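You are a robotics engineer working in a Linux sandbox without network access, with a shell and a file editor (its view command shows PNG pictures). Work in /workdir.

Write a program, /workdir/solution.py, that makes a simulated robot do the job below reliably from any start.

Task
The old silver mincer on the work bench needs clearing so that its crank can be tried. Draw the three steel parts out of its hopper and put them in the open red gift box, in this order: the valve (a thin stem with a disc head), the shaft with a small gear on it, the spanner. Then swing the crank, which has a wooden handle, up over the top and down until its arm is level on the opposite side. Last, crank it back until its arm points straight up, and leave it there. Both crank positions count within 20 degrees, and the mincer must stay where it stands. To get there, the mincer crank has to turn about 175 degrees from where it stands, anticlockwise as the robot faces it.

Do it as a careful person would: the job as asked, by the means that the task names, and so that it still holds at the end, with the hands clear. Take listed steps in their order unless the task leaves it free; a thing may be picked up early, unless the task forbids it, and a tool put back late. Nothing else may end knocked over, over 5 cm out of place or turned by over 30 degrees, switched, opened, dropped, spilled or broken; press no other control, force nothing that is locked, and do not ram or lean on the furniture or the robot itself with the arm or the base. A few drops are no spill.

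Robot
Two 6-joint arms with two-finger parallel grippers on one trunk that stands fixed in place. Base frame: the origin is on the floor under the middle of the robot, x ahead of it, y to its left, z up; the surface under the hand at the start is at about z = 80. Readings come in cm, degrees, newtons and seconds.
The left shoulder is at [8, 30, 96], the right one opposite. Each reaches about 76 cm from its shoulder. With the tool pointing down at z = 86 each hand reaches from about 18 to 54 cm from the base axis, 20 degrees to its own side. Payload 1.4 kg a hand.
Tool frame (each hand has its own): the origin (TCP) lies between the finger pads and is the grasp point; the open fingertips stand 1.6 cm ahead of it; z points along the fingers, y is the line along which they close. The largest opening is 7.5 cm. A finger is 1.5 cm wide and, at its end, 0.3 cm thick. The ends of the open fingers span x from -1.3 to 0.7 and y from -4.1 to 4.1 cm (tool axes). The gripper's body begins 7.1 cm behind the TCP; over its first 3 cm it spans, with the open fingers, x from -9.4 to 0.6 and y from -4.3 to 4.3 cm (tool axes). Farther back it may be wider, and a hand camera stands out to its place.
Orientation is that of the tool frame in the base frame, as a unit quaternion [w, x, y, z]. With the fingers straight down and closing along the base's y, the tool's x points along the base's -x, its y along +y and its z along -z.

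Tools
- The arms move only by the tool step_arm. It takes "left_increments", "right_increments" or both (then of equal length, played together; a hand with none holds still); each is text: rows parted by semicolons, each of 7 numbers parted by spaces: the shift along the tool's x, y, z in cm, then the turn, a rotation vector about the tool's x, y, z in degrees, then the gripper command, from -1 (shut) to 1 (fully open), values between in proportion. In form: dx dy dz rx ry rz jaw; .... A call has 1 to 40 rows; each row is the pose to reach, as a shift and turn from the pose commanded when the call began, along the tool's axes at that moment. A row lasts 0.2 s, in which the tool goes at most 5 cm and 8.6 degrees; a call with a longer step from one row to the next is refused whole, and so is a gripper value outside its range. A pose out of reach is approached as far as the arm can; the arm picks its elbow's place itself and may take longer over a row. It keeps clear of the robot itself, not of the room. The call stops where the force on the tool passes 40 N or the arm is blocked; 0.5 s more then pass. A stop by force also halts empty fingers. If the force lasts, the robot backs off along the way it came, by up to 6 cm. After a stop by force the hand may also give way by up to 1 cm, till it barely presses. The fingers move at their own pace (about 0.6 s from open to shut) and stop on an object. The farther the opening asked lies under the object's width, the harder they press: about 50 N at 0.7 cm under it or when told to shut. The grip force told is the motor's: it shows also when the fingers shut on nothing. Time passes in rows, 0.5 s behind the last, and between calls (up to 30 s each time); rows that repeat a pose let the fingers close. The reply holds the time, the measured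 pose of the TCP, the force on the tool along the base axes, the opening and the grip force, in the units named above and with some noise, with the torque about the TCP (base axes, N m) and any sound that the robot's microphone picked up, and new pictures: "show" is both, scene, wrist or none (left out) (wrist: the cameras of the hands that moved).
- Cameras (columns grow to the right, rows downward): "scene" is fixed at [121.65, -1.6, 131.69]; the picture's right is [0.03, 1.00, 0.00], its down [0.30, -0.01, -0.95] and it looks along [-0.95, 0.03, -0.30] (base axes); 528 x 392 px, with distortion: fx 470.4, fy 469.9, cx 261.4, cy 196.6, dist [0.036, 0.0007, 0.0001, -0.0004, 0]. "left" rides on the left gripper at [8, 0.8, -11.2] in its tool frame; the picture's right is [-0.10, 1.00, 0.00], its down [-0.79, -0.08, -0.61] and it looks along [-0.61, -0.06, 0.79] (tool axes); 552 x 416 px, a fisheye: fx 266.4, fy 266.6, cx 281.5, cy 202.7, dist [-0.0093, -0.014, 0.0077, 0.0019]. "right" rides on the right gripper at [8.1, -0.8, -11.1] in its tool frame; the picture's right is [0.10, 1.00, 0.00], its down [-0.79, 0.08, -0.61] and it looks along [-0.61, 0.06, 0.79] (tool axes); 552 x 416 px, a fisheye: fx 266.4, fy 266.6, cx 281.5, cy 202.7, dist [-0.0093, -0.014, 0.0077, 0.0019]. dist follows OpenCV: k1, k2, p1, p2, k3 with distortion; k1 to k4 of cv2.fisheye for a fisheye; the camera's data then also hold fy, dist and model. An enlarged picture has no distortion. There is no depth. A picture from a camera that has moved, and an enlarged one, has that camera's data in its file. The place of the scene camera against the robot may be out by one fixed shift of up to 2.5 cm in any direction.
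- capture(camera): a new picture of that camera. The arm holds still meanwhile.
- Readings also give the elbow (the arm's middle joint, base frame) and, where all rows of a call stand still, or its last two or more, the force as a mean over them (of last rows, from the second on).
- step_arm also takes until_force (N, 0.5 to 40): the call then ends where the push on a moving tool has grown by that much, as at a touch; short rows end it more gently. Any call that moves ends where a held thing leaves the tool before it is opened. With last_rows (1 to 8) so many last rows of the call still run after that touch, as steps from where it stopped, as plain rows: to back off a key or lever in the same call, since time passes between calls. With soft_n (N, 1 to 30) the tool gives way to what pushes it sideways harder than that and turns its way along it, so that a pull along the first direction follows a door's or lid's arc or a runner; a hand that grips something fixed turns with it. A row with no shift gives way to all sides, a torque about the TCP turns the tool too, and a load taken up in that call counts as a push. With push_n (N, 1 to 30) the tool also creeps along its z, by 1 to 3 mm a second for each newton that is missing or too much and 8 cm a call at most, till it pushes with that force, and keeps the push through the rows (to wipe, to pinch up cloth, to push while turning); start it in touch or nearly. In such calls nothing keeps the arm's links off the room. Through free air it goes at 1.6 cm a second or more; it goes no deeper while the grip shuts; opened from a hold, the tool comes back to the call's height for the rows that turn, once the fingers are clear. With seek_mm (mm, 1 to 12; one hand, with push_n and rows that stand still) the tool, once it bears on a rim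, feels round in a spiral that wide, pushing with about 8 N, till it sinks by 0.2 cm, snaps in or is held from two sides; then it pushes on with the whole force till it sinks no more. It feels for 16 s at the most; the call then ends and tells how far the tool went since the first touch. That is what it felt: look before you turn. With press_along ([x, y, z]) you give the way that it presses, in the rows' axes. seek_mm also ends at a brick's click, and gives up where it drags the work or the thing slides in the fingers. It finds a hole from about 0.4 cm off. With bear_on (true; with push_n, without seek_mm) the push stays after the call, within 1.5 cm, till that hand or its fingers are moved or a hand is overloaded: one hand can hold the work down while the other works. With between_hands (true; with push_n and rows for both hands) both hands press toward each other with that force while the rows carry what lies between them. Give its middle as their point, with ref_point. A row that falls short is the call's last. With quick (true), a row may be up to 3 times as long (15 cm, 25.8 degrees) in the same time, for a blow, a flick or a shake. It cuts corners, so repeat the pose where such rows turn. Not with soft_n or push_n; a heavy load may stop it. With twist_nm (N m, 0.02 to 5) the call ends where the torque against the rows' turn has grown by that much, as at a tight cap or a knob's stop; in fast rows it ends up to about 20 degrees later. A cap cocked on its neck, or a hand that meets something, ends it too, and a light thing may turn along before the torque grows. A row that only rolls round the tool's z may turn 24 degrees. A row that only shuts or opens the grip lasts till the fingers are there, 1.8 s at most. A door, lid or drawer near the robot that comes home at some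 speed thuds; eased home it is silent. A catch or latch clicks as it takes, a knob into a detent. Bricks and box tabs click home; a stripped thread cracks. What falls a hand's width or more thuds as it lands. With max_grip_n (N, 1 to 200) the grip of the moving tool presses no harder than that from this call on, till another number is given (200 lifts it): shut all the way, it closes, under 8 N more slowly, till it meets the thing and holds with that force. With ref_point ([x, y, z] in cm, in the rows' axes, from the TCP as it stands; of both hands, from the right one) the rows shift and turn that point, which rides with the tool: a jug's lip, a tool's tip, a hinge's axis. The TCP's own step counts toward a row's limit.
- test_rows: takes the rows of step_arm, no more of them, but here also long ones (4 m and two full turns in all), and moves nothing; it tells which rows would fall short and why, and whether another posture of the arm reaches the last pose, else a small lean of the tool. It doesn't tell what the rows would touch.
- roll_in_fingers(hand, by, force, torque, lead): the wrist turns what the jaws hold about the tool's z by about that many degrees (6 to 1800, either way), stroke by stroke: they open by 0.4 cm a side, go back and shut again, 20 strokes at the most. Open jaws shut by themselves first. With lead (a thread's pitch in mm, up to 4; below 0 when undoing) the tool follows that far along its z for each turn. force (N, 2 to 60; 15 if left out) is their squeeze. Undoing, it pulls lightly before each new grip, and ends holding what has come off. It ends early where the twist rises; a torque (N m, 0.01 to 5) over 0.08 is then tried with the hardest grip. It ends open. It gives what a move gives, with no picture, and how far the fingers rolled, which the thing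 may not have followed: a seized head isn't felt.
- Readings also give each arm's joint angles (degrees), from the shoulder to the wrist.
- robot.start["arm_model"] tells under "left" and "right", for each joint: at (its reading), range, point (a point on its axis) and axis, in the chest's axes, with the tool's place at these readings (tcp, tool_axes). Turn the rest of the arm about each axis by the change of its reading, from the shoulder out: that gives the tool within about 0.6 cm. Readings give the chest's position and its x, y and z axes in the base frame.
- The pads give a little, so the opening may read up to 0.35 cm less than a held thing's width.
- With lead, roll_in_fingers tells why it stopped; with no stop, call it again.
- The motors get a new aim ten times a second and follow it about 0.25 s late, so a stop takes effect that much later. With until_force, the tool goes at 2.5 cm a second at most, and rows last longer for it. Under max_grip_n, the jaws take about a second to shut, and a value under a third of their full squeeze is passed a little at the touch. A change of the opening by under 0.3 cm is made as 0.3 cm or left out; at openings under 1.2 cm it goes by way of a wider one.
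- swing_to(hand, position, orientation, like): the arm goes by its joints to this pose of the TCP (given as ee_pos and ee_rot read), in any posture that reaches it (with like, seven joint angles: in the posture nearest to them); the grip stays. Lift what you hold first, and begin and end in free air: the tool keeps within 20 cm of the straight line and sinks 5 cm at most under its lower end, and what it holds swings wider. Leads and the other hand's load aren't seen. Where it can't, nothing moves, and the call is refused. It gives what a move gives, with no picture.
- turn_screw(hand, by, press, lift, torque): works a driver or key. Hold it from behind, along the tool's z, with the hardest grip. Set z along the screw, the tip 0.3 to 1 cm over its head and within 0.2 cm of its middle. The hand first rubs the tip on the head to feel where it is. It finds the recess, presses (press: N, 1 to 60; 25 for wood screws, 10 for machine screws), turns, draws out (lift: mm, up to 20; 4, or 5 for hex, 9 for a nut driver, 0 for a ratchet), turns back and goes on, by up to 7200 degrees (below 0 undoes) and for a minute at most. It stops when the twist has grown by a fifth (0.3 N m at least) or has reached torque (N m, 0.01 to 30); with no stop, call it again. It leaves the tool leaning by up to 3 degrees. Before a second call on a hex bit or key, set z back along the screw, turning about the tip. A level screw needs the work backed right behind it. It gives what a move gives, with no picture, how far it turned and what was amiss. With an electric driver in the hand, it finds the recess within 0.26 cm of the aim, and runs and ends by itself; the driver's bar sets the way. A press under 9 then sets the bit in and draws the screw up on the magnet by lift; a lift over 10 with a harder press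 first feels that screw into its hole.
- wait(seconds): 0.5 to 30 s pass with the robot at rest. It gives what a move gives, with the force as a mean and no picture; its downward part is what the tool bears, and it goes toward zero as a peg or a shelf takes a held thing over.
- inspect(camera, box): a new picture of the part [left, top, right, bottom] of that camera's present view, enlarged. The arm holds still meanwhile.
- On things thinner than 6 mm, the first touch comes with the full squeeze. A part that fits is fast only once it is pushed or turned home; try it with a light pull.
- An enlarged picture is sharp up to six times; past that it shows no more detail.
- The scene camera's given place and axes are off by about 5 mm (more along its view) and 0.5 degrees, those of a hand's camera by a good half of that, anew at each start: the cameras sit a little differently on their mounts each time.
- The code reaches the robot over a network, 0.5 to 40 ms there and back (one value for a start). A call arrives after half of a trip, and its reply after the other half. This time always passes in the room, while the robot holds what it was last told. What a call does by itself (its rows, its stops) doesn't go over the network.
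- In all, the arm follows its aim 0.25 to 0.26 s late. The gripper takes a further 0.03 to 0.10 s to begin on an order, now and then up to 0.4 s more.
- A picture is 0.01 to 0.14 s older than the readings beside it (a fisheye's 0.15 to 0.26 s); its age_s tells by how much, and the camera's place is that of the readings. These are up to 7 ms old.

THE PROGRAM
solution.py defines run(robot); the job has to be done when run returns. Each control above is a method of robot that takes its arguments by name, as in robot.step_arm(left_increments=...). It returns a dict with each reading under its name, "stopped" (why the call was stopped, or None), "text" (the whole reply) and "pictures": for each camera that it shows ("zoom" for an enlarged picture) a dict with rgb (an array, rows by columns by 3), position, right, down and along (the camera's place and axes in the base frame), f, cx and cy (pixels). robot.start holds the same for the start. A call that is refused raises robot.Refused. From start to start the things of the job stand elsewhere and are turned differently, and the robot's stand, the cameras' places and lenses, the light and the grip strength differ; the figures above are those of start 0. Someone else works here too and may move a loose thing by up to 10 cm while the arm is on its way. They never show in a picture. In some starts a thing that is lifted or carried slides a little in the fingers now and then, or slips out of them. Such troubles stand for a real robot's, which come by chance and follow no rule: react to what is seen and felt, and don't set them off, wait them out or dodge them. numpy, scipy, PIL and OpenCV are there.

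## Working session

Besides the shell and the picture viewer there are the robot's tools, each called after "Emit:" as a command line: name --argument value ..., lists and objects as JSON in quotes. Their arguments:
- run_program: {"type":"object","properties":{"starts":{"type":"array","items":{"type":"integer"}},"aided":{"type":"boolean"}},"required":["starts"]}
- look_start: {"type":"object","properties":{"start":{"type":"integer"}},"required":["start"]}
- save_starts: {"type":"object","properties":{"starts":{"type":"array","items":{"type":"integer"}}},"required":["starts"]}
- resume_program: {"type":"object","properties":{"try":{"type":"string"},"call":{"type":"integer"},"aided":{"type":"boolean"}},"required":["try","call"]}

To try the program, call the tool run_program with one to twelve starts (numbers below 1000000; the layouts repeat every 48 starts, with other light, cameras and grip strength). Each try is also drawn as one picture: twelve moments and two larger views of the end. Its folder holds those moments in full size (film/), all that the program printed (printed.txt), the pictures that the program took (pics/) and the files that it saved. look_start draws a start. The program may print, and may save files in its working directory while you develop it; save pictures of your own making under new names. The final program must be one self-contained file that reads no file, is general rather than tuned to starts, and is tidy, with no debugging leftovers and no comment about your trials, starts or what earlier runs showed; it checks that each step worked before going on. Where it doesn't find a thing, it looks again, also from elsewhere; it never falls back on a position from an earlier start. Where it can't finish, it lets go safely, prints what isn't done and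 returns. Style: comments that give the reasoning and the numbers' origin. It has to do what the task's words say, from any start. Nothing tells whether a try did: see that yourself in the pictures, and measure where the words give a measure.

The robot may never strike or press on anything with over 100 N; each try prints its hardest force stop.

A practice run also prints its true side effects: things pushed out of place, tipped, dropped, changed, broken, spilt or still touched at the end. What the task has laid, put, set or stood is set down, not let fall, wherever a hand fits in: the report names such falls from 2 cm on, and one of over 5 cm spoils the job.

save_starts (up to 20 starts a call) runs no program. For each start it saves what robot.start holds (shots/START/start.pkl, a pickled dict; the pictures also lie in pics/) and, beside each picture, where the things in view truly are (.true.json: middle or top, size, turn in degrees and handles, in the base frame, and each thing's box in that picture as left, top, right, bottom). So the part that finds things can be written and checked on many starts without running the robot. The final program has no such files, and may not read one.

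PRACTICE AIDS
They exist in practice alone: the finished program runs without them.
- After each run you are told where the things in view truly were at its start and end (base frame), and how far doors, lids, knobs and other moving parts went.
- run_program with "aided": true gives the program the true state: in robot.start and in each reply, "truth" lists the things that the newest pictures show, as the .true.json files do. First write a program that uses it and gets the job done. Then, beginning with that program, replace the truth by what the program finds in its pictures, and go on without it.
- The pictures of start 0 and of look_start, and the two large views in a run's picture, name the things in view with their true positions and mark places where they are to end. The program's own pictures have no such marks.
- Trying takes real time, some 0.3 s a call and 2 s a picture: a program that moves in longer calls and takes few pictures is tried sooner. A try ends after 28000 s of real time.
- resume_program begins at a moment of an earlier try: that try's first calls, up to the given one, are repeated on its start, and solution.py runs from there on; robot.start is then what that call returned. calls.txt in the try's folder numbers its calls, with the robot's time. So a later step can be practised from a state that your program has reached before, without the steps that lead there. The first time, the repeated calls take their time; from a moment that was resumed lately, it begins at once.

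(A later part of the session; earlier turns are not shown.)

```bash
cd /workdir; cat src/g_job.py
```

```text
# ----------------------------------------------------------------------- job

TRIES = 6  # for each step
LIGHT = 12  # N: a grip that lifts the crank, yet lets its handle turn between the pads


def pinch(angle):
    """The right hand on the handle, in the mincer's frame. The box's rim may be right under the handle, so the
    fingertips end no lower than that, and come down steeply enough for the camera to clear the rim. As the handle
    rises, the hand rolls with it and tilts toward level, which keeps it in reach."""
    R = rot(X, np.interp(angle, [6, 50], [0, -30])) @ pointing(0, np.interp(angle, [-15, 6, 50], [30, 48, 66]))
    return backed(pose(apply(crank_turn(angle), [-5.5, -CRANK_RADIUS, 0]), R), 0.3)


def cage(angle):
    """The left hand's fingers to both sides of the handle, along it. Past the top the hand tilts down a little,
    or the wrist would be at its limit."""
    T = crank_turn(angle) @ pose([-6.2, -CRANK_RADIUS + 1, 0], rot(X, 90) @ pointing(0, 90))
    return pose(T[:3, 3], rot(Y, np.interp(angle, [90, 180], [0, 17])) @ T[:3, :3])


class Job(Scene):
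    """The left hand draws each part by its head, as only it can reach them all along their sockets. It gives the
    part to the right hand, which takes it by the waist and so can lay it flat in the box. Then the right hand
    lifts the crank into the left one's reach, and that one turns it."""

    def __init__(self, robot):
        super().__init__(robot)
        self.refusal = robot.Refused
        self.unsure = True  # whether everything has to be looked for anew
        self.squarely = False  # whether the part is held as the hand-over or the box needs it
        self.measured = False  # whether the right hand's hold has been measured, with no trouble since
        self.caged = False  # whether the handle is between the left fingers

    def persist(self, step):
        """Does a step; after any trouble, frees the hands, looks around and tries again. Tells whether it's done."""
        for _ in range(TRIES):
            try:
                if self.unsure:
                    self.survey()
                step()
                return True
            except (Trouble, self.refusal) as trouble:
                print("Trouble:", trouble)
                self.unsure = True
        return False

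    def survey(self):
        """Takes the hands to their places of rest, and finds the mincer, its crank and the box."""
        arms = sorted((self.left, self.right), key=lambda arm: arm.laden)
        if self.part and not arms[1].laden:
            self.track_loose(self.part, self.part_pose())  # a part that was lost doesn't go along with the hand
        self.caged = self.measured = False
        for arm in arms:
            arm.withdraw()
        if not (self.belief["mincer"].any() and self.check_mincer()):
            self.find_mincer()
        self.find_crank(self.left)
        self.left.move(self.left.rest)
        if len(self.laid) < len(PARTS):
            self.find_box()
            self.see_mincer(self.right, self.right.look(), crank=True)  # ties the right arm to the left one's findings
        self.unsure = False

    def give_up(self):
        """Lays down what a hand still carries, and takes both hands away."""
        for arm in sorted((self.left, self.right), key=lambda arm: arm.laden):
            try:
                arm.withdraw()
                if arm.laden:
                    self.set_down(arm)
            except (Trouble, self.refusal) as trouble:
                print("Trouble:", trouble)

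    # The parts

    def clear(self, part):
        """Takes a part from wherever it is into the box."""
        for _ in range(10):
            if part in self.laid:
                return
            if (self.left.laden or self.right.laden) and not self.squarely:
                self.set_down(self.left if self.left.laden else self.right)
            elif self.right.laden:
                self.lay(part)
            elif self.left.laden:
                self.hand_over(part)
            elif part in self.seats:
                self.draw(part)
            else:
                self.find_part(part)
                if part not in self.laid and part not in self.seats:
                    self.pick_up(part)
        raise Trouble("the %s can't be brought into the box" % part.name)

    def carry(self, arm, hold):
        """From now on the part goes with the hand. The pads fix it across; along and between them it may be off."""
        arm.laden, self.measured = True, False
        self.track(self.part, lambda: arm.pose, inv(hold), [0.4, 0.05, 0.3], [1, 6, 2])

    def reach_for(self, arms, plan, opening):
        """Brings the first hand for which the function plan finds a grasp of the part to about 9 cm before it.
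        Gives that arm and its hold."""
        for arm in arms:
            grasp = plan(arm, self.part, self.part_pose(), self.obstacles(without=self.part))
            if grasp is not None:
                arm.grip(opening)
                arm.follow(arm.way_back(grasp)[:5:-1])
                return arm, inv(self.part_pose()) @ grasp
        raise Trouble("the %s lies where no hand can take it" % self.part.name)

    def valve_dip(self):
        """The more the fingers dip, and come from the spanner's side by as much, the more pad is under the valve's
        thin rim: 0.8 cm with none, 1.4 cm with 20 degrees. But the arm still has to reach for the pull."""
        pulled = self.mincer() @ VALVE.seat @ pose(5 * Z)
        return next((dip for dip in (20, 15, 10, 5)
                     if self.left.slack(pulled @ pose(R=rot(Z, dip)) @ left_hold(VALVE, dip)) > 0.7), 0)

    def draw(self, part):
        """Takes a part out of the hopper: from its socket, or from where it leans if it has fallen back."""
        seat, opening = self.seats[part], part.head_width + 2.5
        in_socket = seat is part.seat  # a socket leaves its part only a little play, about its mouth
        play = np.array([[0.05, 0.1, 0.15], [2, 1, 1]]) * (1 if in_socket else 4)
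        dip = self.valve_dip() if part is VALVE and in_socket else 0
        self.track(part, lambda: self.mincer() @ seat @ pose(-4 * Z), pose(4 * Z, rot(Z, dip)), *play)
        arm, hold = self.left, left_hold(part, dip)
        if not in_socket:
            arm, hold = self.reach_for((self.left, self.right), hopper_grasp, opening)
        for back in (8, 2.5):
            arm.move(backed(self.part_pose() @ hold, back), within=0.3)
            self.see_seated(arm)
        arm.grip(opening)  # wide open, a finger would brush the next part
        arm.move(self.part_pose() @ hold, step=0.7, within=0.15)
        # A part that is free to turn may also end up held across a thinner side.
        if not arm.shut_on(part.head_width) and (in_socket or not 0.1 < arm.width < part.head_width):
            raise Trouble("the %s hand has missed the %s" % (arm.side, part.name))
        start, T = arm.pose, self.part_pose()
        if in_socket:
            way, forces = T[:3, 2], (2, 2, 2, 3, 3, 4, 4, 5)
        else:  # the pull may be nearly level, and 4 N of that would slide the mincer
            way, forces = way_out(arm, part, T, self.obstacles(without=part)), (1.5, 1.5, 2, 2, 2.5)
        self.ease_out(arm, way, forces)
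        del self.seats[part]
        self.squarely = in_socket
        self.carry(arm, hold)
        # It rises by its own length, to pass over the other parts. At a far mincer the hand has to tip up for that.
        top = shifted(start, 10.5 / way[2] * way)
        top = max((backed(top, back) @ pose(R=rot(Y, -tip)) for back in (0, 2, 4, 6) for tip in (0, 8, 16)),
                  key=lambda T: min(arm.slack(T), 1))
        arm.move(top, step=0.7, within=1.5)
        self.belief.loosen("mincer", [0.2, 0.2, 0, 1])
        arm.move(backed(top, 8))

    def ease_out(self, arm, way, forces):
        """Pulls with one force after another until the part has left its socket, which is under 3 cm deep. A part
        wedges under a side load of over a seventh of the pull, so the pull is kept straight."""
        start, risen = arm.pose, 0
        for force in forces:
            arm.pull([shifted(start, (risen + by) * way) for by in np.arange(0, 1.6, 0.25)], force)
            risen = (arm.pose[:3, 3] - start[:3, 3]) @ way
            if risen > 3.7:
                return
        arm.send([arm.joints])  # no more pull, or the hand would spring up as it lets go
        raise Trouble("the %s sticks in the hopper" % self.part.name)

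    def laying(self, part, held, width):
        rods = mincer_rods(self.mincer(), self.angle())
        return Laying(self.right, part, held, width + 1, self.box(), self.laid.values(), rods).best()

    def choose_hold(self, part):
        """The right hand's hold on the part, and the width there. By the waist, the part is laid flat. Where the
        handle stands over the box and leaves too little room for that, it goes in head first, held by its tail."""
        best, worth = None, -np.inf
        holds = (right_hold(part.waist_at, LEAD), part.waist_width), (right_hold(-4.2, 55), part.tail_width)
        for hold, width in holds:
            merit = self.laying(part, inv(hold), width)[1]
            if merit > worth:
                best, worth = (hold, width), merit
            if worth > 0.6:
                break
        if best is None:
            raise Trouble("there is no way into the box for the " + part.name)
        return best

    def meeting(self):
        """The right tool's pose where the hands meet: over the bench, above the crank and before the hopper."""
        return pose(apply(self.mincer(), [-8, -4, 17]), pointing(45, 90))

    def hand_over(self, part):
        left, right = self.left, self.right
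        hold, width = self.choose_hold(part)
        left.move(self.meeting() @ inv(hold) @ inv(self.nominal), within=0.6)
        self.measure_part(lambda: self.see_loose(left))
        right.grip(4.5)
        right.move(backed(self.part_pose() @ hold, 9))
        right.move(backed(self.part_pose() @ hold, 5), within=0.4)
        self.see_held(right, left)
        right.move(backed(self.part_pose() @ hold, 2.5), within=0.3)
        if not any([self.see_held(left, right), self.see_held(right, left)]):
            raise Trouble("the %s isn't seen between the hands" % part.name)
        right.move(self.part_pose() @ hold, step=0.7, within=0.15)
        if not right.shut_on(width):
            self.belief.loosen("part", [0.5, 0, 0.5, 0, 6, 0])
            raise Trouble("the right hand has missed the " + part.name)
        left.grip(part.head_width + 2.5)
        self.carry(right, hold)
        left.move(backed(left.pose, 6), step=1.5)
        left.grip(7.5)
        self.measure_in_right()

    def measure_part(self, see):
        """Finds a held part with the function see; where that fails, allows for a slide and looks again."""
        if not see():
            self.belief.loosen("part", [1, 0.1, 1, 3, 15, 3])
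            if not see():
                raise Trouble("the %s isn't seen in the hand" % self.part.name)

    def measure_in_right(self):
        """Measures how the right hand holds its part, with the left camera, which sees it from the side."""
        self.measure_part(lambda: self.see_held(self.left, self.right))
        self.measured = True
        self.left.move(shifted(self.left.pose, [-2, 10, 2]))

    def show_part(self):
        """Brings the part in the right hand before the left camera, to measure it anew."""
        self.right.move(self.meeting())
        self.left.move(backed(pose(self.part_pose()[:3, 3] + 4 * Z, pointing(-45, 90)), 8))
        self.belief.loosen("part", [0.5, 0, 0.5, 0, 8, 0])
        self.measure_in_right()

    def height(self):
        return self.right.pose[2, 3] - self.box()[2, 3]

    def on_way(self, way, height):
        """The tool's pose on a way into the box, at a height over the bench."""
        return self.box() @ tool_poses(np.array([[np.interp(height, way[:, 2], column) for column in way.T]]))[0]

    def before_way(self, way, up, back):
        top = self.on_way(way, way[-1, 2])
        return shifted(top, up * Z - back * unit((top[:3, 3] - self.right.base) * [1, 1, 0]))

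    def come_over_box(self, part):
        """Plans the way into the box and goes to just before it, until a look from there finds the box where
        the plan had it. Gives that way, or None where there is none."""
        arm = self.right
        for _ in range(5):
            box, (way, _) = self.box(), self.laying(part, inv(arm.pose) @ self.part_pose(), arm.width + 0.2)
            if way is None:
                return None
            if norm(self.before_way(way, 2, 4)[:3, 3] - arm.pose[:3, 3]) > 4:
                arm.move(self.before_way(way, 7, 7))
            arm.move(self.before_way(way, 2, 4), within=0.6)
            if not self.check_box():
                self.find_box()
            elif norm(self.box()[:3, 3] - box[:3, 3]) < 0.8:
                return way
        raise Trouble("the gift box doesn't stay in one place")

    def descend(self, way, to):
        """Goes down the way to a height, or until something holds the hand up. It goes 1.5 cm at a time, so that
        it can't press on the light box with more than a few newtons, and comes back to the way before each."""
        arm, goal = self.right, self.height()
        while goal > to:
            for _ in range(3):
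                here = self.on_way(way, self.height())
                if norm(here[:2, 3] - arm.pose[:2, 3]) > 0.3:
                    arm.move(here)
            goal = max(min(goal, self.height()) - 1.5, to)
            for _ in range(3):
                arm.move(self.on_way(way, goal), step=0.8)
                if self.height() < goal + 0.5:
                    break
            else:
                return

    def lay(self, part):
        """Lays the part in the right hand on the box's floor."""
        arm = self.right
        if not self.measured:
            self.show_part()
        way = self.come_over_box(part)
        if way is None:  # not with this hold, so the part has to be taken anew
            self.set_down(arm)
            return
        width, box, top = arm.width, self.box(), way[-1, 2]
        try:
            arm.move(self.on_way(way, top), step=2)
            self.descend(way, top - 4.5)  # to about 1 cm over the rim
            if not self.check_box() or norm(self.box()[:3, 3] - box[:3, 3]) > 1.5:
                raise Trouble("the gift box has moved")
            if self.seems_slid():
                raise Trouble("the %s may have slid in the fingers" % part.name)
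            self.descend(way, way[0, 2])
            # It may come to rest on the valve's disc, the highest thing in the box; anything higher is the rim.
            if apply(inv(self.box()) @ self.part_pose(), part.shape.corners)[:, 2].min() > BOX_FLOOR + 4:
                raise Trouble("the %s is held up over the box's floor" % part.name)
            self.laid[part] = inv(self.box()) @ self.part_pose()
            arm.grip(width + 1.2)
        finally:
            arm.follow([self.on_way(way, height) for height in [*np.arange(self.height() + 1, top, 1.2), top]])
        # The near wall or another part may hide it in the box; then the fingers tell whether it has stayed there.
        if not self.search_floor(part) and arm.shut_on(width):
            del self.laid[part]
            arm.laden = True
            raise Trouble("the %s has come up with the fingers" % part.name)
        arm.move(self.before_way(way, 2, 4))
        arm.grip(7.5)
        arm.move(self.before_way(way, 8, 9))

    def pick_up(self, part):
        """Takes a part from the bench: with the right hand if that can, else with the left one."""
        arm, hold = self.reach_for((self.right, self.left), bench_grasp, part.lying_width + 2)
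        for back in (7, 3):
            arm.move(backed(self.part_pose() @ hold, back), step=1.5, within=0.3)
            if not self.see_loose(arm, good=0.22):  # seen end on, the outline is a poor one
                raise Trouble("the %s isn't seen from close by" % part.name)
        arm.move(backed(self.part_pose() @ hold, 1.2), step=0.6, within=0.2)
        arm.move(backed(self.part_pose() @ hold, -0.5), step=0.6)  # the tips touch the bench with a newton or two
        if not arm.shut_on(part.lying_width):
            raise Trouble("the %s hand has missed the %s" % (arm.side, part.name))
        self.squarely = arm is self.right
        self.carry(arm, hold)
        arm.withdraw()

    def set_down(self, arm):
        """Lays the part in a hand on the free bench before the mincer."""
        arm.withdraw()
        place = bench_place(arm, self.part, inv(arm.pose) @ self.part_pose(), self.mincer(), self.right,
                            self.obstacles())
        if place is None:
            raise Trouble("there is no room on the bench for the " + self.part.name)
        arm.follow(arm.way_back(place)[:0:-1])
        arm.move(place, step=0.6, within=0.4)
        self.track_loose(self.part, self.part_pose())
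        arm.grip(arm.width + 1.2)
        arm.withdraw()

    # The crank

    def swing(self, arm, hold, to):
        """Takes the hand along the crank's circle, 3 degrees a row. The crank is about where the hand gets to."""
        def hand_angle():
            _, y, z = apply(inv(self.mincer()), arm.pose[:3, 3])
            return 90 + np.degrees(np.arctan2(y, z))

        start = hand_angle()
        arm.follow([self.mincer() @ hold(angle) for angle in np.linspace(start, to, 2 + int(abs(to - start) / 3))[1:]])
        self.belief.reset("crank", hand_angle(), 3)

    def come_to_handle(self, arm, hold, backs):
        for back in backs:
            arm.move(backed(self.mincer() @ hold(self.angle()), back), within=0.4)
            if not self.see_crank(arm, arm.look()):
                raise Trouble("the crank isn't where it was")
        arm.move(self.mincer() @ hold(self.angle()), step=1, within=0.25)
        if not arm.shut_on(HANDLE_WIDTH, LIGHT):
            raise Trouble("the %s hand has missed the handle" % arm.side)

    def lift_crank(self):
        """The right hand lifts the handle to the angle that both arms reach best. Friction holds it there."""
        left, right = self.left, self.right
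        change = max(range(35, 56, 5), key=lambda angle: min(right.slack(backed(self.mincer() @ pinch(angle), 5)),
                                                             left.slack(self.mincer() @ cage(angle - 5))))
        right.grip(5.5)
        right.move(backed(self.mincer() @ pinch(self.angle()), 12))
        self.come_to_handle(right, pinch, (10, 4))
        self.swing(right, pinch, change)
        right.grip(6)
        right.move(backed(right.pose, 5), step=1.5)
        right.move(shifted(right.pose, [-7, -5, 2]))
        right.move(right.rest)
        self.find_crank(left)

    def cage_handle(self):
        """The left fingers feel for the handle and then stand 0.9 cm off it on both sides. So they turn the crank
        but can't pull the loose mincer along where the hand strays from the circle."""
        arm = self.left
        if not self.check_mincer():
            raise Trouble("the mincer isn't where it was")
        self.find_crank(arm)
        if self.angle() < 25 or arm.slack(self.mincer() @ cage(self.angle())) < 0:
            self.lift_crank()
        self.come_to_handle(arm, cage, (9, 4))
        arm.grip(4.2)
        self.caged = True

    def push_crank(self, goal):
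        """Turns the crank to an angle, with a look at least every 45 degrees."""
        if not self.caged:
            self.cage_handle()
        for _ in range(8):
            left_to_go = goal - self.angle()
            if abs(left_to_go) < 4:
                return
            # The finger that pushes stands 3 degrees behind the hand's middle.
            self.swing(self.left, cage, self.angle() + np.clip(left_to_go, -45, 45) + 3 * np.sign(left_to_go))
            if not self.see_crank(self.left, self.left.look()):
                raise Trouble("the handle has left the fingers")
        raise Trouble("the crank doesn't come to %d degrees" % goal)

    def crank_back(self):
        """Turns the crank upright, and checks from a distance that it stays so."""
        arm = self.left
        self.push_crank(90)
        self.caged = False
        arm.grip(7.5)
        arm.move(backed(arm.pose, 9), step=1.5)
        if not self.check_mincer():
            raise Trouble("the mincer isn't where it was")
        self.find_crank(arm)
        if abs(self.angle() - 90) > 10:  # half of what the task allows
            raise Trouble("the crank hasn't stayed upright")
        arm.move(arm.rest)


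def run(robot):
    job = Job(robot)
    steps = [("the %s into the gift box" % part.name, partial(job.clear, part)) for part in PARTS]
    steps += [("the crank over to level", partial(job.push_crank, 180)), ("the crank back to upright", job.crank_back)]
    for done, (_, step) in enumerate(steps):
        if not job.persist(step):
            job.give_up()
            print("Not done:", "; ".join(name for name, _ in steps[done:]))
            return
    print("Done: the three parts are in the gift box, and the crank has been over and stands upright.")
```

```bash
cd /workdir; cat src/c_things.py src/e_plan.py
```

```text
# -------------------------------------------------------------------- things
# All sizes were measured in enlarged pictures of the things, to about 0.5 mm.

BENCH = 80.0  # height of the bench's top


class Part:
    """A steel part. Its z runs from its middle to the head that stands out of the hopper, its x away
    from the robot through the spanner's flat side."""

    def __init__(self, name, pieces, middle, lean, socket, head, waist, tail_width, rest):
        self.name, self.shape = name, Shape(pieces)
        # The sockets stand in a row that is turned 25 degrees to the mincer, and lean along that row.
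        self.seat = pose(middle, rot(Z, -25) @ rot(X, -lean))
        self.bare = [np.maximum(piece, [-np.inf, -np.inf, socket]) for piece in pieces]  # above the socket's mouth
        self.head_at, self.head_width = head  # where the left hand holds it, and how wide it is there
        self.waist_at, self.waist_width = waist  # the same for the right hand
        self.tail_width = tail_width
        # Lying on something level: its middle's height, its slope, and its waist's width as seen from above.
        self.rests_at, self.slope, self.lying_width = rest


def spanner_pieces():
    jaw = [(3.33, 0.6), (3.33, 1.17), (4.2, 1.12), (4.9, 0.82), (4.9, 0.6)]
    handle, neck = [(-4.9, 0.44), (1.54, 0.44)], [(1.54, 0.44), (2.69, 1.12), (3.33, 1.17)]
    mirrored = [[(z, -y) for z, y in outline] for outline in (handle, neck, jaw)]
    return [plate(outline, 0.4) for outline in (handle + mirrored[0], neck + mirrored[1], jaw, mirrored[2])]


# The spanner stands close before the valve's stem, so the valve is taken by the rim of its disc: the pads
# begin 0.6 cm below the grasp point, which leaves 0.55 cm both to the rim and to the spanner's jaw.
VALVE = Part("valve", [lathe([(-5.4, 0.27), (3.7, 0.27)]), lathe([(3.7, 0.27), (4.4, 0.45)]),
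                       lathe([(4.4, 0.45), (4.87, 0.79)]), lathe([(4.87, 0.79), (5.1, 1.7), (5.4, 1.7)], 20)],
             middle=(8.1, 0.2, 7.1), lean=27, socket=-2.9,
             head=(5.05, 3.4), waist=(0.0, 0.54), tail_width=0.54, rest=(1.0, 7.8, 0.54))
SHAFT = Part("shaft", [lathe([(-5.65, 0.42), (-1.65, 0.42)]), lathe([(-1.65, 0.6), (1.3, 0.6)]),
                       lathe([(-0.71, 1.18), (1.03, 1.18)], 16), lathe([(1.3, 0.36), (4.56, 0.36)]),
                       lathe([(4.56, 0.44), (5.65, 0.44)])],
             middle=(4.6, -3.3, 7.3), lean=-14.6, socket=-2.9,
             head=(3.4, 0.8), waist=(-0.3, 2.36), tail_width=0.84, rest=(1.15, 0, 2.36))
SPANNER = Part("spanner", spanner_pieces(),
               middle=(6.85, 0.15, 6.8), lean=9, socket=-2.3,
               head=(3.3, 2.34), waist=(-0.7, 0.4), tail_width=0.4, rest=(0.2, 0, 0.88))
PARTS = [VALVE, SHAFT, SPANNER]

# The mincer's frame lies at the crank's pivot, with x along the crank's axis, away from the robot.
PIVOT_HEIGHT = 10.7
HOPPER_TOP = np.array([6.0, -1.0, 6.0])  # the middle of the hopper's mouth and of the parts in it
ALONG_X = pose(R=rot(Y, 90))

# The hopper's oval, slightly tilted mouth, and its throat at the barrel: each a frame and two half axes.
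MOUTH = pose([5.84, -0.42, 4.71], rot(Y, -4.1) @ rot(X, -1.6) @ rot(Z, -28.6)), (3.7, 4.81)
THROAT = pose([5.74, -0.54, 1.0], rot(Z, -28.6)), (2.94, 3.9)


def in_oval(oval, angles, inset, shares=1):
    """Points at these angles, at shares of the way out to an oval that is drawn in by inset."""
    frame, (a, b) = oval
    return apply(frame, (shares * np.array([(a - inset) * np.cos(angles), (b - inset) * np.sin(angles), 0 * angles])).T)


def hopper_pieces():
    """The hopper's wall in 24 staves."""
    angles = np.linspace(0, 2 * np.pi, 25)
    rings = np.stack([in_oval(oval, angles, wall) for oval in (MOUTH, THROAT) for wall in (0, 0.3)], 1)
    return [rings[i:i + 2].reshape(-1, 3) for i in range(24)]


BODY = hopper_pieces() + placed(ALONG_X, [lathe(profile, 16) for profile in (
    [(-0.72, 1.39), (0.47, 1.39)], [(0.5, 1.06), (1.45, 1.06)],  # hub and neck
    [(1.45, 1.68), (2.2, 2.32), (3.5, 2.89), (10.5, 2.9)], [(10.55, 3.41), (13.15, 3.41)])])  # barrel and ring
# The four-legged foot and the strands at the outlet are only kept clear of, so rough hulls will do.
FOOT = [lathe([(-PIVOT_HEIGHT, 5.5), (-2.5, 2)]) + 6.3 * X, block((13, -3.5, -PIVOT_HEIGHT), (20.5, 3.5, 3))]

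# The crank's angle counts from level on the robot's right, up over the top (90) to level on its left (180).
CRANK_RADIUS = 17.28
CRANK_AT_REST = 5.7
HANDLE_TIP = -9.17
HANDLE_WIDTH = 2.34
CRANK_MIDDLE = np.array([-3.0, -12, 0])
CRANK = placed(pose([0, -CRANK_RADIUS, 0]) @ ALONG_X, [
    lathe([(HANDLE_TIP, 0.7), (-8, 1.09), (-6.5, 1.17), (-5, 1.17), (-3, 1.01), (-1.42, 0.81)], 16),
    lathe([(-1.42, 1.14), (-0.64, 1.14)], 16)]) + [
    np.vstack([block((-0.29, 0, -1.03), (0.11, 0, 1.03)),
               block((-1.17, -CRANK_RADIUS, -0.49), (-0.77, -CRANK_RADIUS, 0.49))])]


def crank_turn(angle):
    return pose(R=rot(X, -angle))


# The gift box's frame lies on the bench under its middle.
BOX_HALF, BOX_WALL, BOX_HEIGHT, BOX_FLOOR = 6.55, 0.25, 9.7, 0.7
BOX = Shape([block((BOX_HALF - BOX_WALL, -BOX_HALF, 0), (BOX_HALF, BOX_HALF, BOX_HEIGHT)) @ rot(Z, turn).T
             for turn in (0, 90, 180, 270)])

# A finger is a wedge with one flat side at x = 0.58; its sections are (z, x of the slanting side, thickness).
FINGER = [(1.4, -0.53, 0.27), (0.5, -1.34, 0.37), (-1.5, -2.95, 0.76), (-4.2, -5.2, 1.9),
          (-4.8, -9.4, 2.7), (-6.3, -9.4, 2.7)]
PALM = [block((-9.4, -4.3, -9), (0.6, 4.3, -6.3)), lathe([(-17, 3), (-9, 3)], 8) - 4.41 * X]
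CAMERA = [block((-1.5, -1.3, -12.8), (8, 1.3, -11.8)), block((7.2, -2, -14.1), (10.6, 2, -10.7))]


def finger_pieces(opening, sections=FINGER, margin=0.0):
    rings = [block((x - margin, opening / 2 - margin, z + margin), (0.58 + margin, opening / 2 + t + margin, z))
             for z, x, t in sections]
    return [np.vstack(pair) * [1, side, 1] for side in (1, -1) for pair in zip(rings, rings[1:])]


def fingertips(opening, held=(), length=5.0):
    """The last cm of the fingers, whose outline is plain, with the pieces that they hold."""
    return Shape([*finger_pieces(opening), *held], cut=FINGER[0][0] - length)


# ------------------------------------------------------------------ planning

LEFT_AXES = np.array([[0, 0, 1], [0, 1, 0], [-1, 0, 0]], float)  # fingers along a part's x, camera toward its tail
LEAD = 26  # tilted by so much, the hand's lopsided body stands squarely over its fingers and fits into the box


def left_hold(part, dip=0):
    """The left tool's pose in the part's frame. Fingers that dip by some degrees take the part lower down,
    and yet pass as high over the spanner's jaw, which stands 1.6 cm before the valve."""
    return pose([0, 0, part.head_at - 1.6 * np.radians(dip)], LEFT_AXES @ rot(Y, dip))


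def right_hold(at, lead):
    """The right tool's pose in a part's frame: a quarter turn round it from the left's, clear of that hand,
    and with the part's head lead degrees ahead."""
    return pose([0, 0, at], rot(Z, 90) @ LEFT_AXES @ rot(Y, -lead))


def corner_gap(a, b):
    """Signed distance from the quarter plane where a and b are both below zero."""
    return np.hypot(np.maximum(a, 0), np.maximum(b, 0)) + np.minimum(np.maximum(a, b), 0)


def rod_gap(points, a, b, radius):
    """Distance of points from a round rod that goes from a to b."""
    along = ((points - a) @ (b - a) / ((b - a) @ (b - a))).clip(0, 1)
    return norm(points - a - along[..., None] * (b - a), axis=-1) - radius


def mincer_rods(mincer, angle):
    """The mincer, roughly, as rods: handle, arm, barrel, and hopper with its parts and feet."""
    end = apply(crank_turn(angle), [0, -CRANK_RADIUS, 0])
    rods = [(end + (HANDLE_TIP + 0.8) * X, end - X, 1.2), (end - X, 0 * X, 1.1), (2 * X, 11 * X, 3.5),
            ([6, 0, -8], [7, 0, 9], 5.5)]
    return [(apply(mincer, a), apply(mincer, b), radius) for a, b, radius in rods]


def tool_poses(settings):
    """Poses from rows of x, y, z, heading, tilt, and a lean about the level line of that heading."""
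    T = np.tile(np.eye(4), (len(settings), 1, 1))
    T[:, :3, :3] = Rotation.from_euler("ZXY", settings[:, [3, 5, 4]] * [1, 1, -1], degrees=True).as_matrix()
    T[:, :3, :3] = T[:, :3, :3] @ pointing(0, 0)
    T[:, :3, 3] = settings[:, :3]
    return T


def climb(merit, start, scatter, rounds, draws=120):
    """Random search: each round draws settings like the best fifth of the last. Gives the best and its merit."""
    rng = np.random.default_rng(0)
    best, covariance = start, np.diag(np.square(scatter))
    for _ in range(rounds):
        tries = np.vstack([best, rng.multivariate_normal(best, covariance, draws)])
        merits = merit(tries)
        steps = tries[np.argsort(-merits)[:draws // 5]] - best
        best, covariance = best + steps[0], 0.4 * covariance + 0.6 * steps.T @ steps / len(steps)
    return best, merits.max()


class Laying:
    """The search for a way to lay a part, held at a given pose in the tool, on the box's floor.

    A part is only 1.3 cm shorter than the box is wide, the crank may stand over the box, and a far box can
    only be reached with the hand tilted toward its near wall. So the poses with the most room are searched,
    as settings for tool_poses in the box's frame."""

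    def __init__(self, arm, part, held, opening, box, laid, rods):
        self.arm, self.part, self.held, self.box = arm, part, held, box
        inner = np.vstack([apply(held, part.shape.wire(1.0)), Shape(finger_pieces(opening) + PALM).wire(1.0)])
        outer = Shape(CAMERA).wire(1.0)  # the camera stays outside the box, the rest inside its walls
        self.points = np.float32(np.vstack([inner, outer]))
        self.outward = np.float32(np.r_[-np.ones(len(inner)), np.ones(len(outer))])
        rods = [(np.float32(apply(inv(box), a)), np.float32(apply(inv(box), b)), radius) for a, b, radius in rods]
        self.rods = [rod for rod in rods if rod_gap(10 * Z, *rod) < 25]
        self.laid = [apply(T, [-5 * Z, 5 * Z]) for T in laid]
        self.bearing = bearing(apply(inv(box), arm.base), 0 * Z)

    def survey(self, settings):
        """The room to all sides and to the end of the arm's reach, and the height of the lowest point.
        That reach counts in full, as a nearly straight arm follows its aim poorly."""
        T = tool_poses(settings)
        moved = self.points @ np.float32(T[:, :3, :3].transpose(0, 2, 1)) + np.float32(T[:, None, :3, 3])
        beyond = np.abs(moved[..., :2]).max(-1) - BOX_HALF + BOX_WALL / 2
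        gaps = [corner_gap(self.outward * beyond - BOX_WALL / 2, moved[..., 2] - BOX_HEIGHT).min(1)]
        gaps += [rod_gap(moved, *rod).min(1) - 0.2 for rod in self.rods]  # the crank's place is less sure
        return np.min(gaps + [self.arm.slack(self.box @ T)], axis=0), moved[..., 2].min(1)

    def lowered(self, settings):
        """The settings with z counted from where the hand or the part comes within 0.2 cm of the floor."""
        lowest = (tool_poses(settings)[:, 2, :3] @ self.points.T).min(1)
        return np.c_[settings[:, :2], BOX_FLOOR + 0.2 - lowest + np.abs(settings[:, 2]), settings[:, 3:]]

    def merit(self, settings):
        """Room beyond 1 cm is worth little. Next come a fall of under 2 cm, and fingertips that don't come down
        on the parts laid before."""
        settings = self.lowered(settings)
        room = self.survey(settings)[0]
        fall = (tool_poses(settings) @ self.held)[:, 2, 3] - BOX_FLOOR - self.part.rests_at
        twist = np.abs(settings[:, 3] - self.bearing) + np.abs(settings[:, 5])
        merit = np.minimum(room, 1 + 0.1 * (room - 1)) - 0.002 * twist
        merit -= 0.05 * fall + 0.1 * np.maximum(fall - 1.5, 0) + 3 * np.maximum(fall - 4, 0)
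        return merit + sum(0.1 * np.minimum(rod_gap(settings[:, :3], a, b, 0) - 2.5, 0) for a, b in self.laid)

    def way_up(self, end):
        """The way out of the box and past the crank, 1.5 cm a step, and the least room on it.
        A dozen ways are followed at once, since the roomiest at first may end under the handle."""
        rng = np.random.default_rng(0)
        scatter = np.array([0.45, 0.45, 0, 3, 3, 3])
        ways, least, costs = end[None, None], self.survey(end[None])[0], np.zeros(1)
        while self.survey(ways[0, -1:])[1][0] < BOX_HEIGHT + 5.5:  # the handle ends 4 cm over the rim
            parents = np.arange(240) % len(ways)
            changes = rng.standard_normal((240, 6)).clip(-2, 2) * np.linspace(0, 1.5, 240)[:, None] * (scatter > 0)
            steps = changes * scatter + [0, 0, 1.5, 0, 0, 0]
            halfway, room = (self.survey(ways[parents, -1] + share * steps)[0] for share in (0.5, 1))
            least = np.min([least[parents], halfway, room], axis=0)
            costs = costs[parents] + 0.015 * (changes ** 2).sum(1) - 0.2 * np.minimum(room, 2)
            kept = np.argsort(costs - 3 * np.minimum(least, 1))[:12]
            ways = np.concatenate([ways[parents], (ways[parents, -1] + steps)[:, None]], 1)[kept]
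            least, costs = least[kept], costs[kept]
        return ways[0], least[0]

    def best(self):
        """Settings from the box's floor up to over it, and their merit; None where there is no way."""
        ends = []
        for heading in self.bearing + np.arange(-75, 76, 25):
            start = np.r_[-(pointing(heading, LEAD) @ self.held[:3, 3])[:2], 0, heading, LEAD, 0]
            ends.append(climb(self.merit, start, [1.5, 1.5, 0.5, 10, 8, 12], 14))
        found, worth = None, -np.inf
        for settings, merit in sorted(ends, key=lambda end: -end[1]):
            end = self.lowered(settings[None])
            room = self.survey(end)[0][0]
            if room > 0.3 and merit > worth + 0.05:
                way, least = self.way_up(end[0])
                merit -= min(room, 1) - min(least, 1)
                if least > 0.3 and merit > worth:
                    found, worth = way, merit
        return found, worth


def room_for(arm, poses, points, obstacles):
    """The least room that some points of the tool, and the forearm, have at these poses; below zero where
    they don't fit or the arm doesn't reach."""
    poses = np.array(poses)
    places = np.array([joint_places(arm.base, joints) for joints in solve_joints(arm.base, poses)[0]])
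    links = np.vstack([np.linspace(places[:, k], places[:, k + 1], 8).reshape(-1, 3) for k in (0, 1)])
    moved = points @ poses[:, :3, :3].transpose(0, 2, 1) + poses[:, None, :3, 3]
    behind_fingers = moved[:, points[:, 2] < -5]  # only the fingers and the part may touch the bench
    return min(obstacles.distance(moved).min(), obstacles.distance(links).min() - 3.5,  # the links' half thickness
               behind_fingers[..., 2].min() - BENCH, 2 * arm.slack(poses).min())


def roomiest(arm, poses, merits, points, obstacles):
    """Of many tool poses, the one whose merit and room on the way back add up to most; None where none has room."""
    best, worth = None, -np.inf
    reached = np.flatnonzero((arm.slack(poses) > 0.2) & np.isfinite(merits))
    for i in reached[np.argsort(-merits[reached])][:150]:
        if merits[i] + 1 > worth:  # room counts up to 1 cm
            room = room_for(arm, [poses[i], *arm.way_back(poses[i])[1::2]], points, obstacles)
            if room > 0.2 and merits[i] + min(room, 1) > worth:
                best, worth = poses[i], merits[i] + min(room, 1)
    return best


def hand_points(width, more):
    """Points on the hand, with the fingers both at a thing's width and so many cm wider."""
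    fingers = Shape(finger_pieces(width) + finger_pieces(width + more))
    return np.vstack([fingers.wire(0.8), Shape(PALM + CAMERA).wire(1.5)])


def hopper_grasp(arm, part, T, obstacles):
    """A tool pose that takes a part by its head where it leans in the hopper at T, or None."""
    turns = np.array(list(product(range(0, 360, 15), range(-75, 76, 15))))
    poses = np.array([T @ pose(R=rot(Z, spin)) @ left_hold(part) @ pose(R=rot(Y, lead)) for spin, lead in turns])
    askew = np.abs((turns[:, 0] + 45) % 90 - 45) * (part is SPANNER)  # the fingers would twist it by so much
    return roomiest(arm, poses, -0.01 * (np.abs(turns[:, 1]) + askew), hand_points(part.head_width, 2.5), obstacles)


def way_out(arm, part, T, obstacles):
    """The direction, between its axis and straight up, in which a part that leans in the hopper is best lifted."""
    def room(way):
        steps = np.arange(2, 12)[:, None] * way
        moved = apply(T, part.shape.wire(1.0)) + steps[:, None]
        return min(obstacles.distance(moved).min(), arm.slack(shifted(arm.pose, 5 * way)), 0.5) + 0.2 * way[2]

    return max((unit(T[:3, 2] + up * Z) for up in (0, 0.4, 1, 2, 6)), key=room)


def bench_grasp(arm, part, T, obstacles):
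    """A tool pose that takes a part by its waist where it lies on the bench at T, or None.

    The fingertips come down to the bench. The hand is best tilted along the part as it has to be in the box;
    it may lean sideways only as far as the higher finger still reaches below the part's middle."""
    axis = T[:3, 2] * [1, 1, 0]
    middle = apply(T, part.waist_at * Z)
    heading = bearing(0 * axis, axis)
    settings = np.array([[*middle, heading + turn, tilt, lean] for turn, tilt, lean
                         in product((0, 180), range(2, 45, 6), range(-32, 33, 4))])
    poses = tool_poses(settings)
    opened, shut = (np.array([finger_pieces(width, FINGER[:2])[k] @ poses[:, 2, :3].T for k in (0, 1)]).min(1)
                    for width in (part.lying_width + 2, part.lying_width))  # each finger's lowest point
    rise = BENCH - middle[2] - opened.min(0)
    poses[:, :3, 3] += poses[:, :3, 2] * (rise / poses[:, 2, 2])[:, None]
    below = -(shut.max(0) + rise)
    merits = 2 * np.minimum(below, 0.4) - 0.015 * np.abs(settings[:, 4] - LEAD) - 0.01 * np.abs(settings[:, 5])
    return roomiest(arm, poses, np.where(below > 0, merits, -np.inf), hand_points(part.lying_width, 2), obstacles)


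def bench_place(arm, part, held, mincer, taker, obstacles):
    """A tool pose that lays a held part on the free bench before the mincer, in the taker's reach; or None."""
    spots = apply(mincer, list(product((-14, -10), range(-12, 21, 4), [0])))
    settings = np.array([[x, y, BENCH, bearing(taker.base, (x, y)) + turn, tilt, 0] for (x, y, _), turn, tilt
                         in product(spots, (0, -30, -60), range(2, 45, 8))])
    poses, carried = tool_poses(settings), apply(held, part.shape.wire(1.0))
    points = np.vstack([carried, hand_points(arm.width, 1.2)])
    poses[:, 2, 3] += 0.1 - (poses[:, 2, :3] @ points.T).min(1)
    poses[:, :2, 3] -= (poses[:, :3, :3] @ held[:3, 3])[:, :2]
    fall = (poses @ held)[:, 2, 3] - BENCH - part.rests_at
    settings[:, 2], settings[:, 4] = BENCH + 1.5, LEAD
    merits = 0.5 * np.minimum(taker.slack(tool_poses(settings)), 2) - 0.5 * fall
    return roomiest(arm, poses, merits, points, obstacles)
```

```bash
cd /workdir; cat src/d_arms.py
```

```text
# ---------------------------------------------------------------------- arms
# Links and limits are those of robot.start["arm_model"], the limits drawn in by 2 degrees.

UPPER_ARM, FOREARM, WRIST = 26.39, 25.23, 7.4
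WRIST_TO_TCP = np.array([4.41, 0, 16.62])
ZEROS = np.array([0, 90, 13.76, 76.29, 0, 0])  # the joints' readings with the arm stretched out level
LOWEST, HIGHEST = np.array([-148, -88, 2, -88, -88, -118]), np.array([148, 118, 175, 88, 88, 118])
STIFFNESS = np.array([80, 80, 80, 10, 10, 10])  # N m a radian: the force readings against the joints' lag


class Trouble(Exception):
    """A step has gone wrong, or can't be done as things stand."""


def solve_joints(base, T):
    """Joint angles for one or many tool poses, and by how many cm the arm could stretch farther."""
    R = T[..., :3, :3]
    wrist = T[..., :3, 3] - R @ WRIST_TO_TCP - base
    heading = np.arctan2(wrist[..., 1], wrist[..., 0])
    ahead = np.stack([np.cos(heading), np.sin(heading), 0 * heading], -1)
    x_side, y_side, z_side = ((R[..., k] * np.cross(Z, ahead)).sum(-1) for k in range(3))
    tilt = np.arctan2((R[..., 2] * ahead).sum(-1), -R[..., 2, 2])
    out = np.hypot(wrist[..., 0], wrist[..., 1]) - 2 - WRIST * np.sin(tilt)
    up = wrist[..., 2] + WRIST * np.cos(tilt)
    span = np.hypot(out, up)
    bend = np.arccos(((span ** 2 - UPPER_ARM ** 2 - FOREARM ** 2) / (2 * UPPER_ARM * FOREARM)).clip(-1, 1))
    rise = np.arctan2(up, out) + np.arctan2(FOREARM * np.sin(bend), UPPER_ARM + FOREARM * np.cos(bend))
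    angles = [heading, -rise, bend, rise - bend - tilt, np.arcsin(z_side.clip(-1, 1)), np.arctan2(x_side, y_side)]
    return np.degrees(np.stack(angles, -1)) + ZEROS, UPPER_ARM + FOREARM - span


def joint_places(base, joints):
    """Where the elbow and the wrist's two joints are."""
    heading, drop, bend, nod = (joints - ZEROS)[:4]
    slopes = np.radians(np.cumsum([drop, bend, nod + 90]))
    links = np.stack([np.cos(slopes), 0 * slopes, -np.sin(slopes)], 1) * [[UPPER_ARM], [FOREARM], [WRIST]]
    return base + (2 * X + np.cumsum(links, 0)) @ rot(Z, heading).T


def tool_pose(base, joints):
    heading, drop, bend, nod, side, roll = joints - ZEROS
    R = rot(Z, heading) @ rot(Y, drop + bend + nod) @ rot(X, side) @ pointing(0, 0, roll)
    return pose(joint_places(base, joints)[2] + R @ WRIST_TO_TCP, R)


class Belief:
    """A Kalman filter over everything that the pictures tell about, in named groups of numbers.

    The hands lie up to 2 cm and 6 degrees from their readings. One constant offset for each joint explains
    that to about 0.2 cm and 0.7 degrees; the rest, the play, holds only near one posture. Every sight of a
    known shape tells something about both."""

    PLAY = 0.5  # degrees in each joint

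    def __init__(self):
        sizes = {"left": 6, "right": 6, "left play": 6, "right play": 6,  # joint offsets
                 "mincer": 4, "box": 4,  # x, y, z, heading
                 "crank": 1, "part": 6}  # its angle; shift and turn of the part in hand or about to be taken
        ends = np.cumsum(list(sizes.values()))
        self.slots = {name: slice(end - size, end) for (name, size), end in zip(sizes.items(), ends)}
        self.state, self.covariance = np.zeros(ends[-1]), np.zeros((ends[-1], ends[-1]))
        for side in ("left", "right"):
            self.reset(side, 0, [0.7, 2.2, 2.5, 3, 1.8, 3])
            self.reset(side + " play", 0, self.PLAY)

    def __getitem__(self, name):
        return self.state[self.slots[name]]

    def scale(self, name, factor):
        slot = self.slots[name]
        self.state[slot] *= factor
        self.covariance[slot] *= factor
        self.covariance[:, slot] *= factor

    def loosen(self, name, deviations):
        slot = self.slots[name]
        self.covariance[slot, slot] += np.diag(np.square(deviations) * np.ones(len(self[name])))

    def reset(self, name, values, deviations):
        self.scale(name, 0)
        self.state[self.slots[name]] = values
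        self.loosen(name, deviations)

    def travel(self, side, degrees):
        """What was learnt about an arm's play fades over some 40 degrees of its joints' travel."""
        kept = np.exp(-degrees / 40)
        self.scale(side + " play", kept)
        self.loosen(side + " play", self.PLAY * np.sqrt(1 - kept ** 2))

    def standing(self, name):
        return pose(self[name][:3], rot(Z, self[name][3]))

    def stand(self, name, T, height, shift, turn):
        self.reset(name, [*T[:2, 3], height, turn_of(T[:3, :3])[2]], [shift, shift, 0.2, turn])

    def effect(self, place, centre):
        """How each number of the state nudges the pose that the function place gives."""
        before, columns = place(), []
        for i in range(len(self.state)):
            self.state[i] += 0.01
            columns.append(nudge_between(before, place(), centre) / 0.01)
            self.state[i] -= 0.01
        return np.array(columns).T

    def learn(self, J, doubt, match):
        gain = self.covariance @ J.T @ inv(doubt)
        self.state += gain @ match.d
        self.covariance -= gain @ (doubt - match.covariance) @ gain.T


class Arm:
    """One arm, steered in true poses: its readings corrected by the belief."""

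    def __init__(self, robot, side, belief):
        self.robot, self.side, self.belief = robot, side, belief
        self.base = np.array([6, 30 if side == "left" else -30, 96])
        # The place of rest lies before the crank's sweep, and outside the other arm's room.
        self.rest = pose([36, 30 if side == "left" else -42, 108], pointing(-10, 45))
        self.reply = self.reading = self.joints = self.width = None
        self.note(robot.start)
        self.opening, self.laden = 7.5, False
        self.aim = self.joints  # the joint angles last commanded
        self.way = np.zeros(6)  # the direction in which each joint last turned
        self.sag = np.zeros(6)  # how far each joint gives under the load
        self.lens = View(robot.start["pictures"][side], inv(self.reading))  # the camera in the tool's frame
        self.mount = np.eye(4)
        self.calibrate_camera(robot.start["pictures"][side])

    def note(self, reply):
        w, x, y, z = reply[self.side + "_ee_rot"]
        self.reading = pose(reply[self.side + "_ee_pos"], Rotation.from_quat([x, y, z, w]).as_matrix())
        self.reply, self.joints = reply, solve_joints(self.base, self.reading)[0]
        self.width = reply[self.side + "_width"]

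    @property
    def offsets(self):
        return self.belief[self.side] + self.belief[self.side + " play"]

    @property
    def pose(self):
        return tool_pose(self.base, self.joints + self.offsets)

    def slack(self, T):
        """How well poses are in reach, in cm of stretch or 8 degrees to a joint's limit; below 0 they aren't."""
        joints, spare = solve_joints(self.base, np.asarray(T))
        joints = joints - self.offsets
        return np.minimum(spare, np.minimum(joints - LOWEST, HIGHEST - joints).min(-1) / 8)

    @staticmethod
    def friction(joints):
        """By how many degrees each joint stops short of its aim; the shoulder's grows with its load."""
        drop, bend = np.radians(joints - ZEROS)[1:3]
        out = UPPER_ARM * np.cos(drop) + FOREARM * np.cos(drop + bend)
        return np.array([0.17, max(0.3, 0.019 * out), 0.55, 0.5, 0.33, 0.25])

    def send(self, aims, **options):
        """Commands joint angles row by row. Tells whether all rows were in reach."""
        before, poses, aims = self.joints, [tool_pose(self.base, self.aim)], np.array(aims)
        aims[:, 2] = np.maximum(aims[:, 2], ZEROS[2] + 3)  # the elbow never goes through its straight place
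        for aim in aims:
            poses += line(poses[-1], tool_pose(self.base, aim), 4.8, 8.3)  # a row may go 5 cm and 8.6 degrees
        for first in range(0, len(poses) - 1, 40):
            rows = [inv(poses[first]) @ T for T in poses[first + 1:first + 41]]
            text = ";".join(" ".join("%.4f" % value for value in (*T[:3, 3], *turn_of(T[:3, :3]),
                                                                  self.opening / 3.75 - 1)) for T in rows)
            self.note(self.robot.step_arm(**{self.side + "_increments": text}, **options))
            stopped, short = self.reply["stopped"], "out of reach" in self.reply["text"]
            if stopped or short:
                break
        self.belief.travel(self.side, norm(self.joints - before))
        self.aim = aims[-1]
        if stopped or short:  # the next rows count from where the arm is; a row that fell short keeps its lead
            self.aim, self.way = self.joints + (0 if stopped else (self.aim - self.joints).clip(-3, 3)), np.zeros(6)
        if stopped:
            self.note(self.robot.wait(seconds=1))  # fingers that have lost their part need time to shut
        if self.laden and self.width < 0.1:
            self.laden = False
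            raise Trouble("the part has slipped out of the %s hand" % self.side)
        if stopped:
            raise Trouble(stopped)
        return not short

    def follow(self, path):
        """Goes through true poses, each joint led by its friction and sag so that it ends where it should."""
        at = start = self.joints
        lead, aims = self.aim - at, []
        for goal in solve_joints(self.base, np.array(path))[0] - self.offsets:
            turning, far = np.abs(goal - at) > 0.1, np.abs(goal - start) > 2
            way = np.where(turning, np.sign(goal - at), self.way)
            # A joint that goes on a little the same way keeps the lead that it has just proved to need.
            # One that turns back a little gets less than its friction, as falling short is easier to mend.
            fresh = self.sag + way * self.friction(goal) * np.where(far, 1, 0.7)
            lead = np.where(far | (way != self.way), fresh, lead)
            at, self.way = np.where(turning, goal, at), way
            aims.append(at + lead)
        if not self.send(aims):
            return
        given = self.aim - self.joints - self.way * self.friction(self.joints)
        if norm(self.joints - start) > 10:  # no load here gives 2 degrees: more than that is a miscounted aim
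            self.aim = self.aim - given + given.clip(-2, 2)
        self.sag += np.where(self.way * (self.joints - start) > 0.3, 0.5 * (given.clip(-2, 2) - self.sag), 0)

    def pull(self, path, force):
        """Goes through true poses, each joint led so that a hand that is held back pulls with a force along them.
        A plain move pulls askew then, as the arm is twice as stiff sideways as upward, and the wrist nods."""
        goals = solve_joints(self.base, np.array(path))[0] - self.offsets
        along = unit(path[-1][:3, 3] - path[0][:3, 3])
        levers = np.array([tool_pose(self.base, self.joints + self.offsets + turn)[:3, 3] for turn in np.eye(6)])
        torques = force * np.degrees(levers - self.pose[:3, 3]) @ along / 100
        self.way = np.sign(goals[-1] - goals[0])
        self.send(goals + self.sag + self.way * self.friction(self.joints) + np.degrees(torques / STIFFNESS))

    def way_between(self, start, goal, step):
        """The straight way; where that leaves the reach, the joints' own way, which doesn't."""
        path = line(start, goal, step)
        if self.slack(path).min() > 0:
            return path
        ends = solve_joints(self.base, np.array([start, goal]))[0]
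        return [tool_pose(self.base, joints) for joints in np.linspace(*ends, len(path) + 1)[1:]]

    def move(self, goal, step=3.0, within=np.inf):
        """Goes straight to goal, step cm a row, and corrects itself until it is within so many cm."""
        if self.slack(goal) < -0.7:
            raise Trouble("a pose is out of the %s arm's reach" % self.side)
        self.follow(self.way_between(self.pose, goal, step))
        for _ in range(5):
            if norm(self.pose[:3, 3] - goal[:3, 3]) > within:
                self.follow([goal])

    def grip(self, opening, **options):
        self.opening, self.laden = min(opening, 7.5), False
        self.send([self.aim], **options)

    def shut_on(self, width, force=200):
        """Shuts the fingers. Tells whether they stand at a thing's width; the pads give by up to 0.35 cm."""
        self.grip(0, max_grip_n=force)
        return max(width - 0.6, 0.1) < self.width < width + 0.25

    def way_back(self, T):
        """The way from a pose among the things to the place of rest: first back along the fingers."""
        clear = next((backed(T, by) for by in (12, 8, 4) if self.slack(backed(T, by)) > 0.3), T)
        return line(T, clear, 1.5) + self.way_between(clear, self.rest, 3)

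    def withdraw(self):
        """Lets go of anything but a carried part, and takes the hand to its place of rest."""
        if not self.laden:
            self.grip(self.width + 2)  # no wider while things may stand close by
        if norm(self.pose[:3, 3] - self.rest[:3, 3]) > 3:
            self.follow(self.way_back(self.pose))
        if not self.laden:
            self.grip(7.5)

    def calibrate_camera(self, picture):
        """The camera sits some 3 mm and 0.3 degrees from its given place; the fingertips show where."""
        view = View(picture, inv(self.reading))
        match = fit(view, fingertips(self.width, length=3.4), np.eye(4), view.eye, spread(0.28, 0.3, view.eye))
        if match.quality > 0.3:
            self.mount = inv(match.pose)

    def look(self, points=None, margin=1.5):
        """A new picture, enlarged to the given points with a margin in cm."""
        if points is None:
            picture = self.robot.capture(camera=self.side)["pictures"][self.side]
        else:
            local = apply(inv(self.pose @ self.mount), points)
            pixels = self.lens.project(local)
            rim = margin * self.lens.focal[0] / norm(local.mean(0) - self.lens.eye)
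            size = np.array(self.lens.rgb.shape[1::-1])
            low = (pixels.min(0) - rim).clip(0, size - 60)
            high = (pixels.max(0) + rim).clip(low + 60, size)
            picture = self.robot.inspect(camera=self.side, box=[int(v) for v in (*low, *high)])["pictures"]["zoom"]
        return View(picture, self.pose @ self.mount @ inv(self.reading))

    def screen(self):
        """The hand, as it hides things from a camera."""
        return Shape(finger_pieces(self.width, margin=0.12) + PALM), self.pose

    def sight(self, view, shape, place, centre, screens=(), good=0.3, faults=(0.08, 0.5), **options):
        """Looks in this hand's view for a shape near the pose that the function place gives, and learns from
        it. Tells whether it was found. centre is a point in the shape's frame, about the middle of what shows."""
        view.pose = self.pose @ self.mount @ self.lens.pose
        centre = apply(place(), centre)
        J = self.belief.effect(place, centre) - self.belief.effect(lambda: self.pose, centre)
        doubt = J @ self.belief.covariance @ J.T + spread(*faults, centre)
        match = fit(view, shape, place(), centre, doubt, [self.screen(), *screens], **options)
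        if match.quality < good or match.count < 40:
            return False
        self.belief.learn(J, doubt, match)
        return True
```

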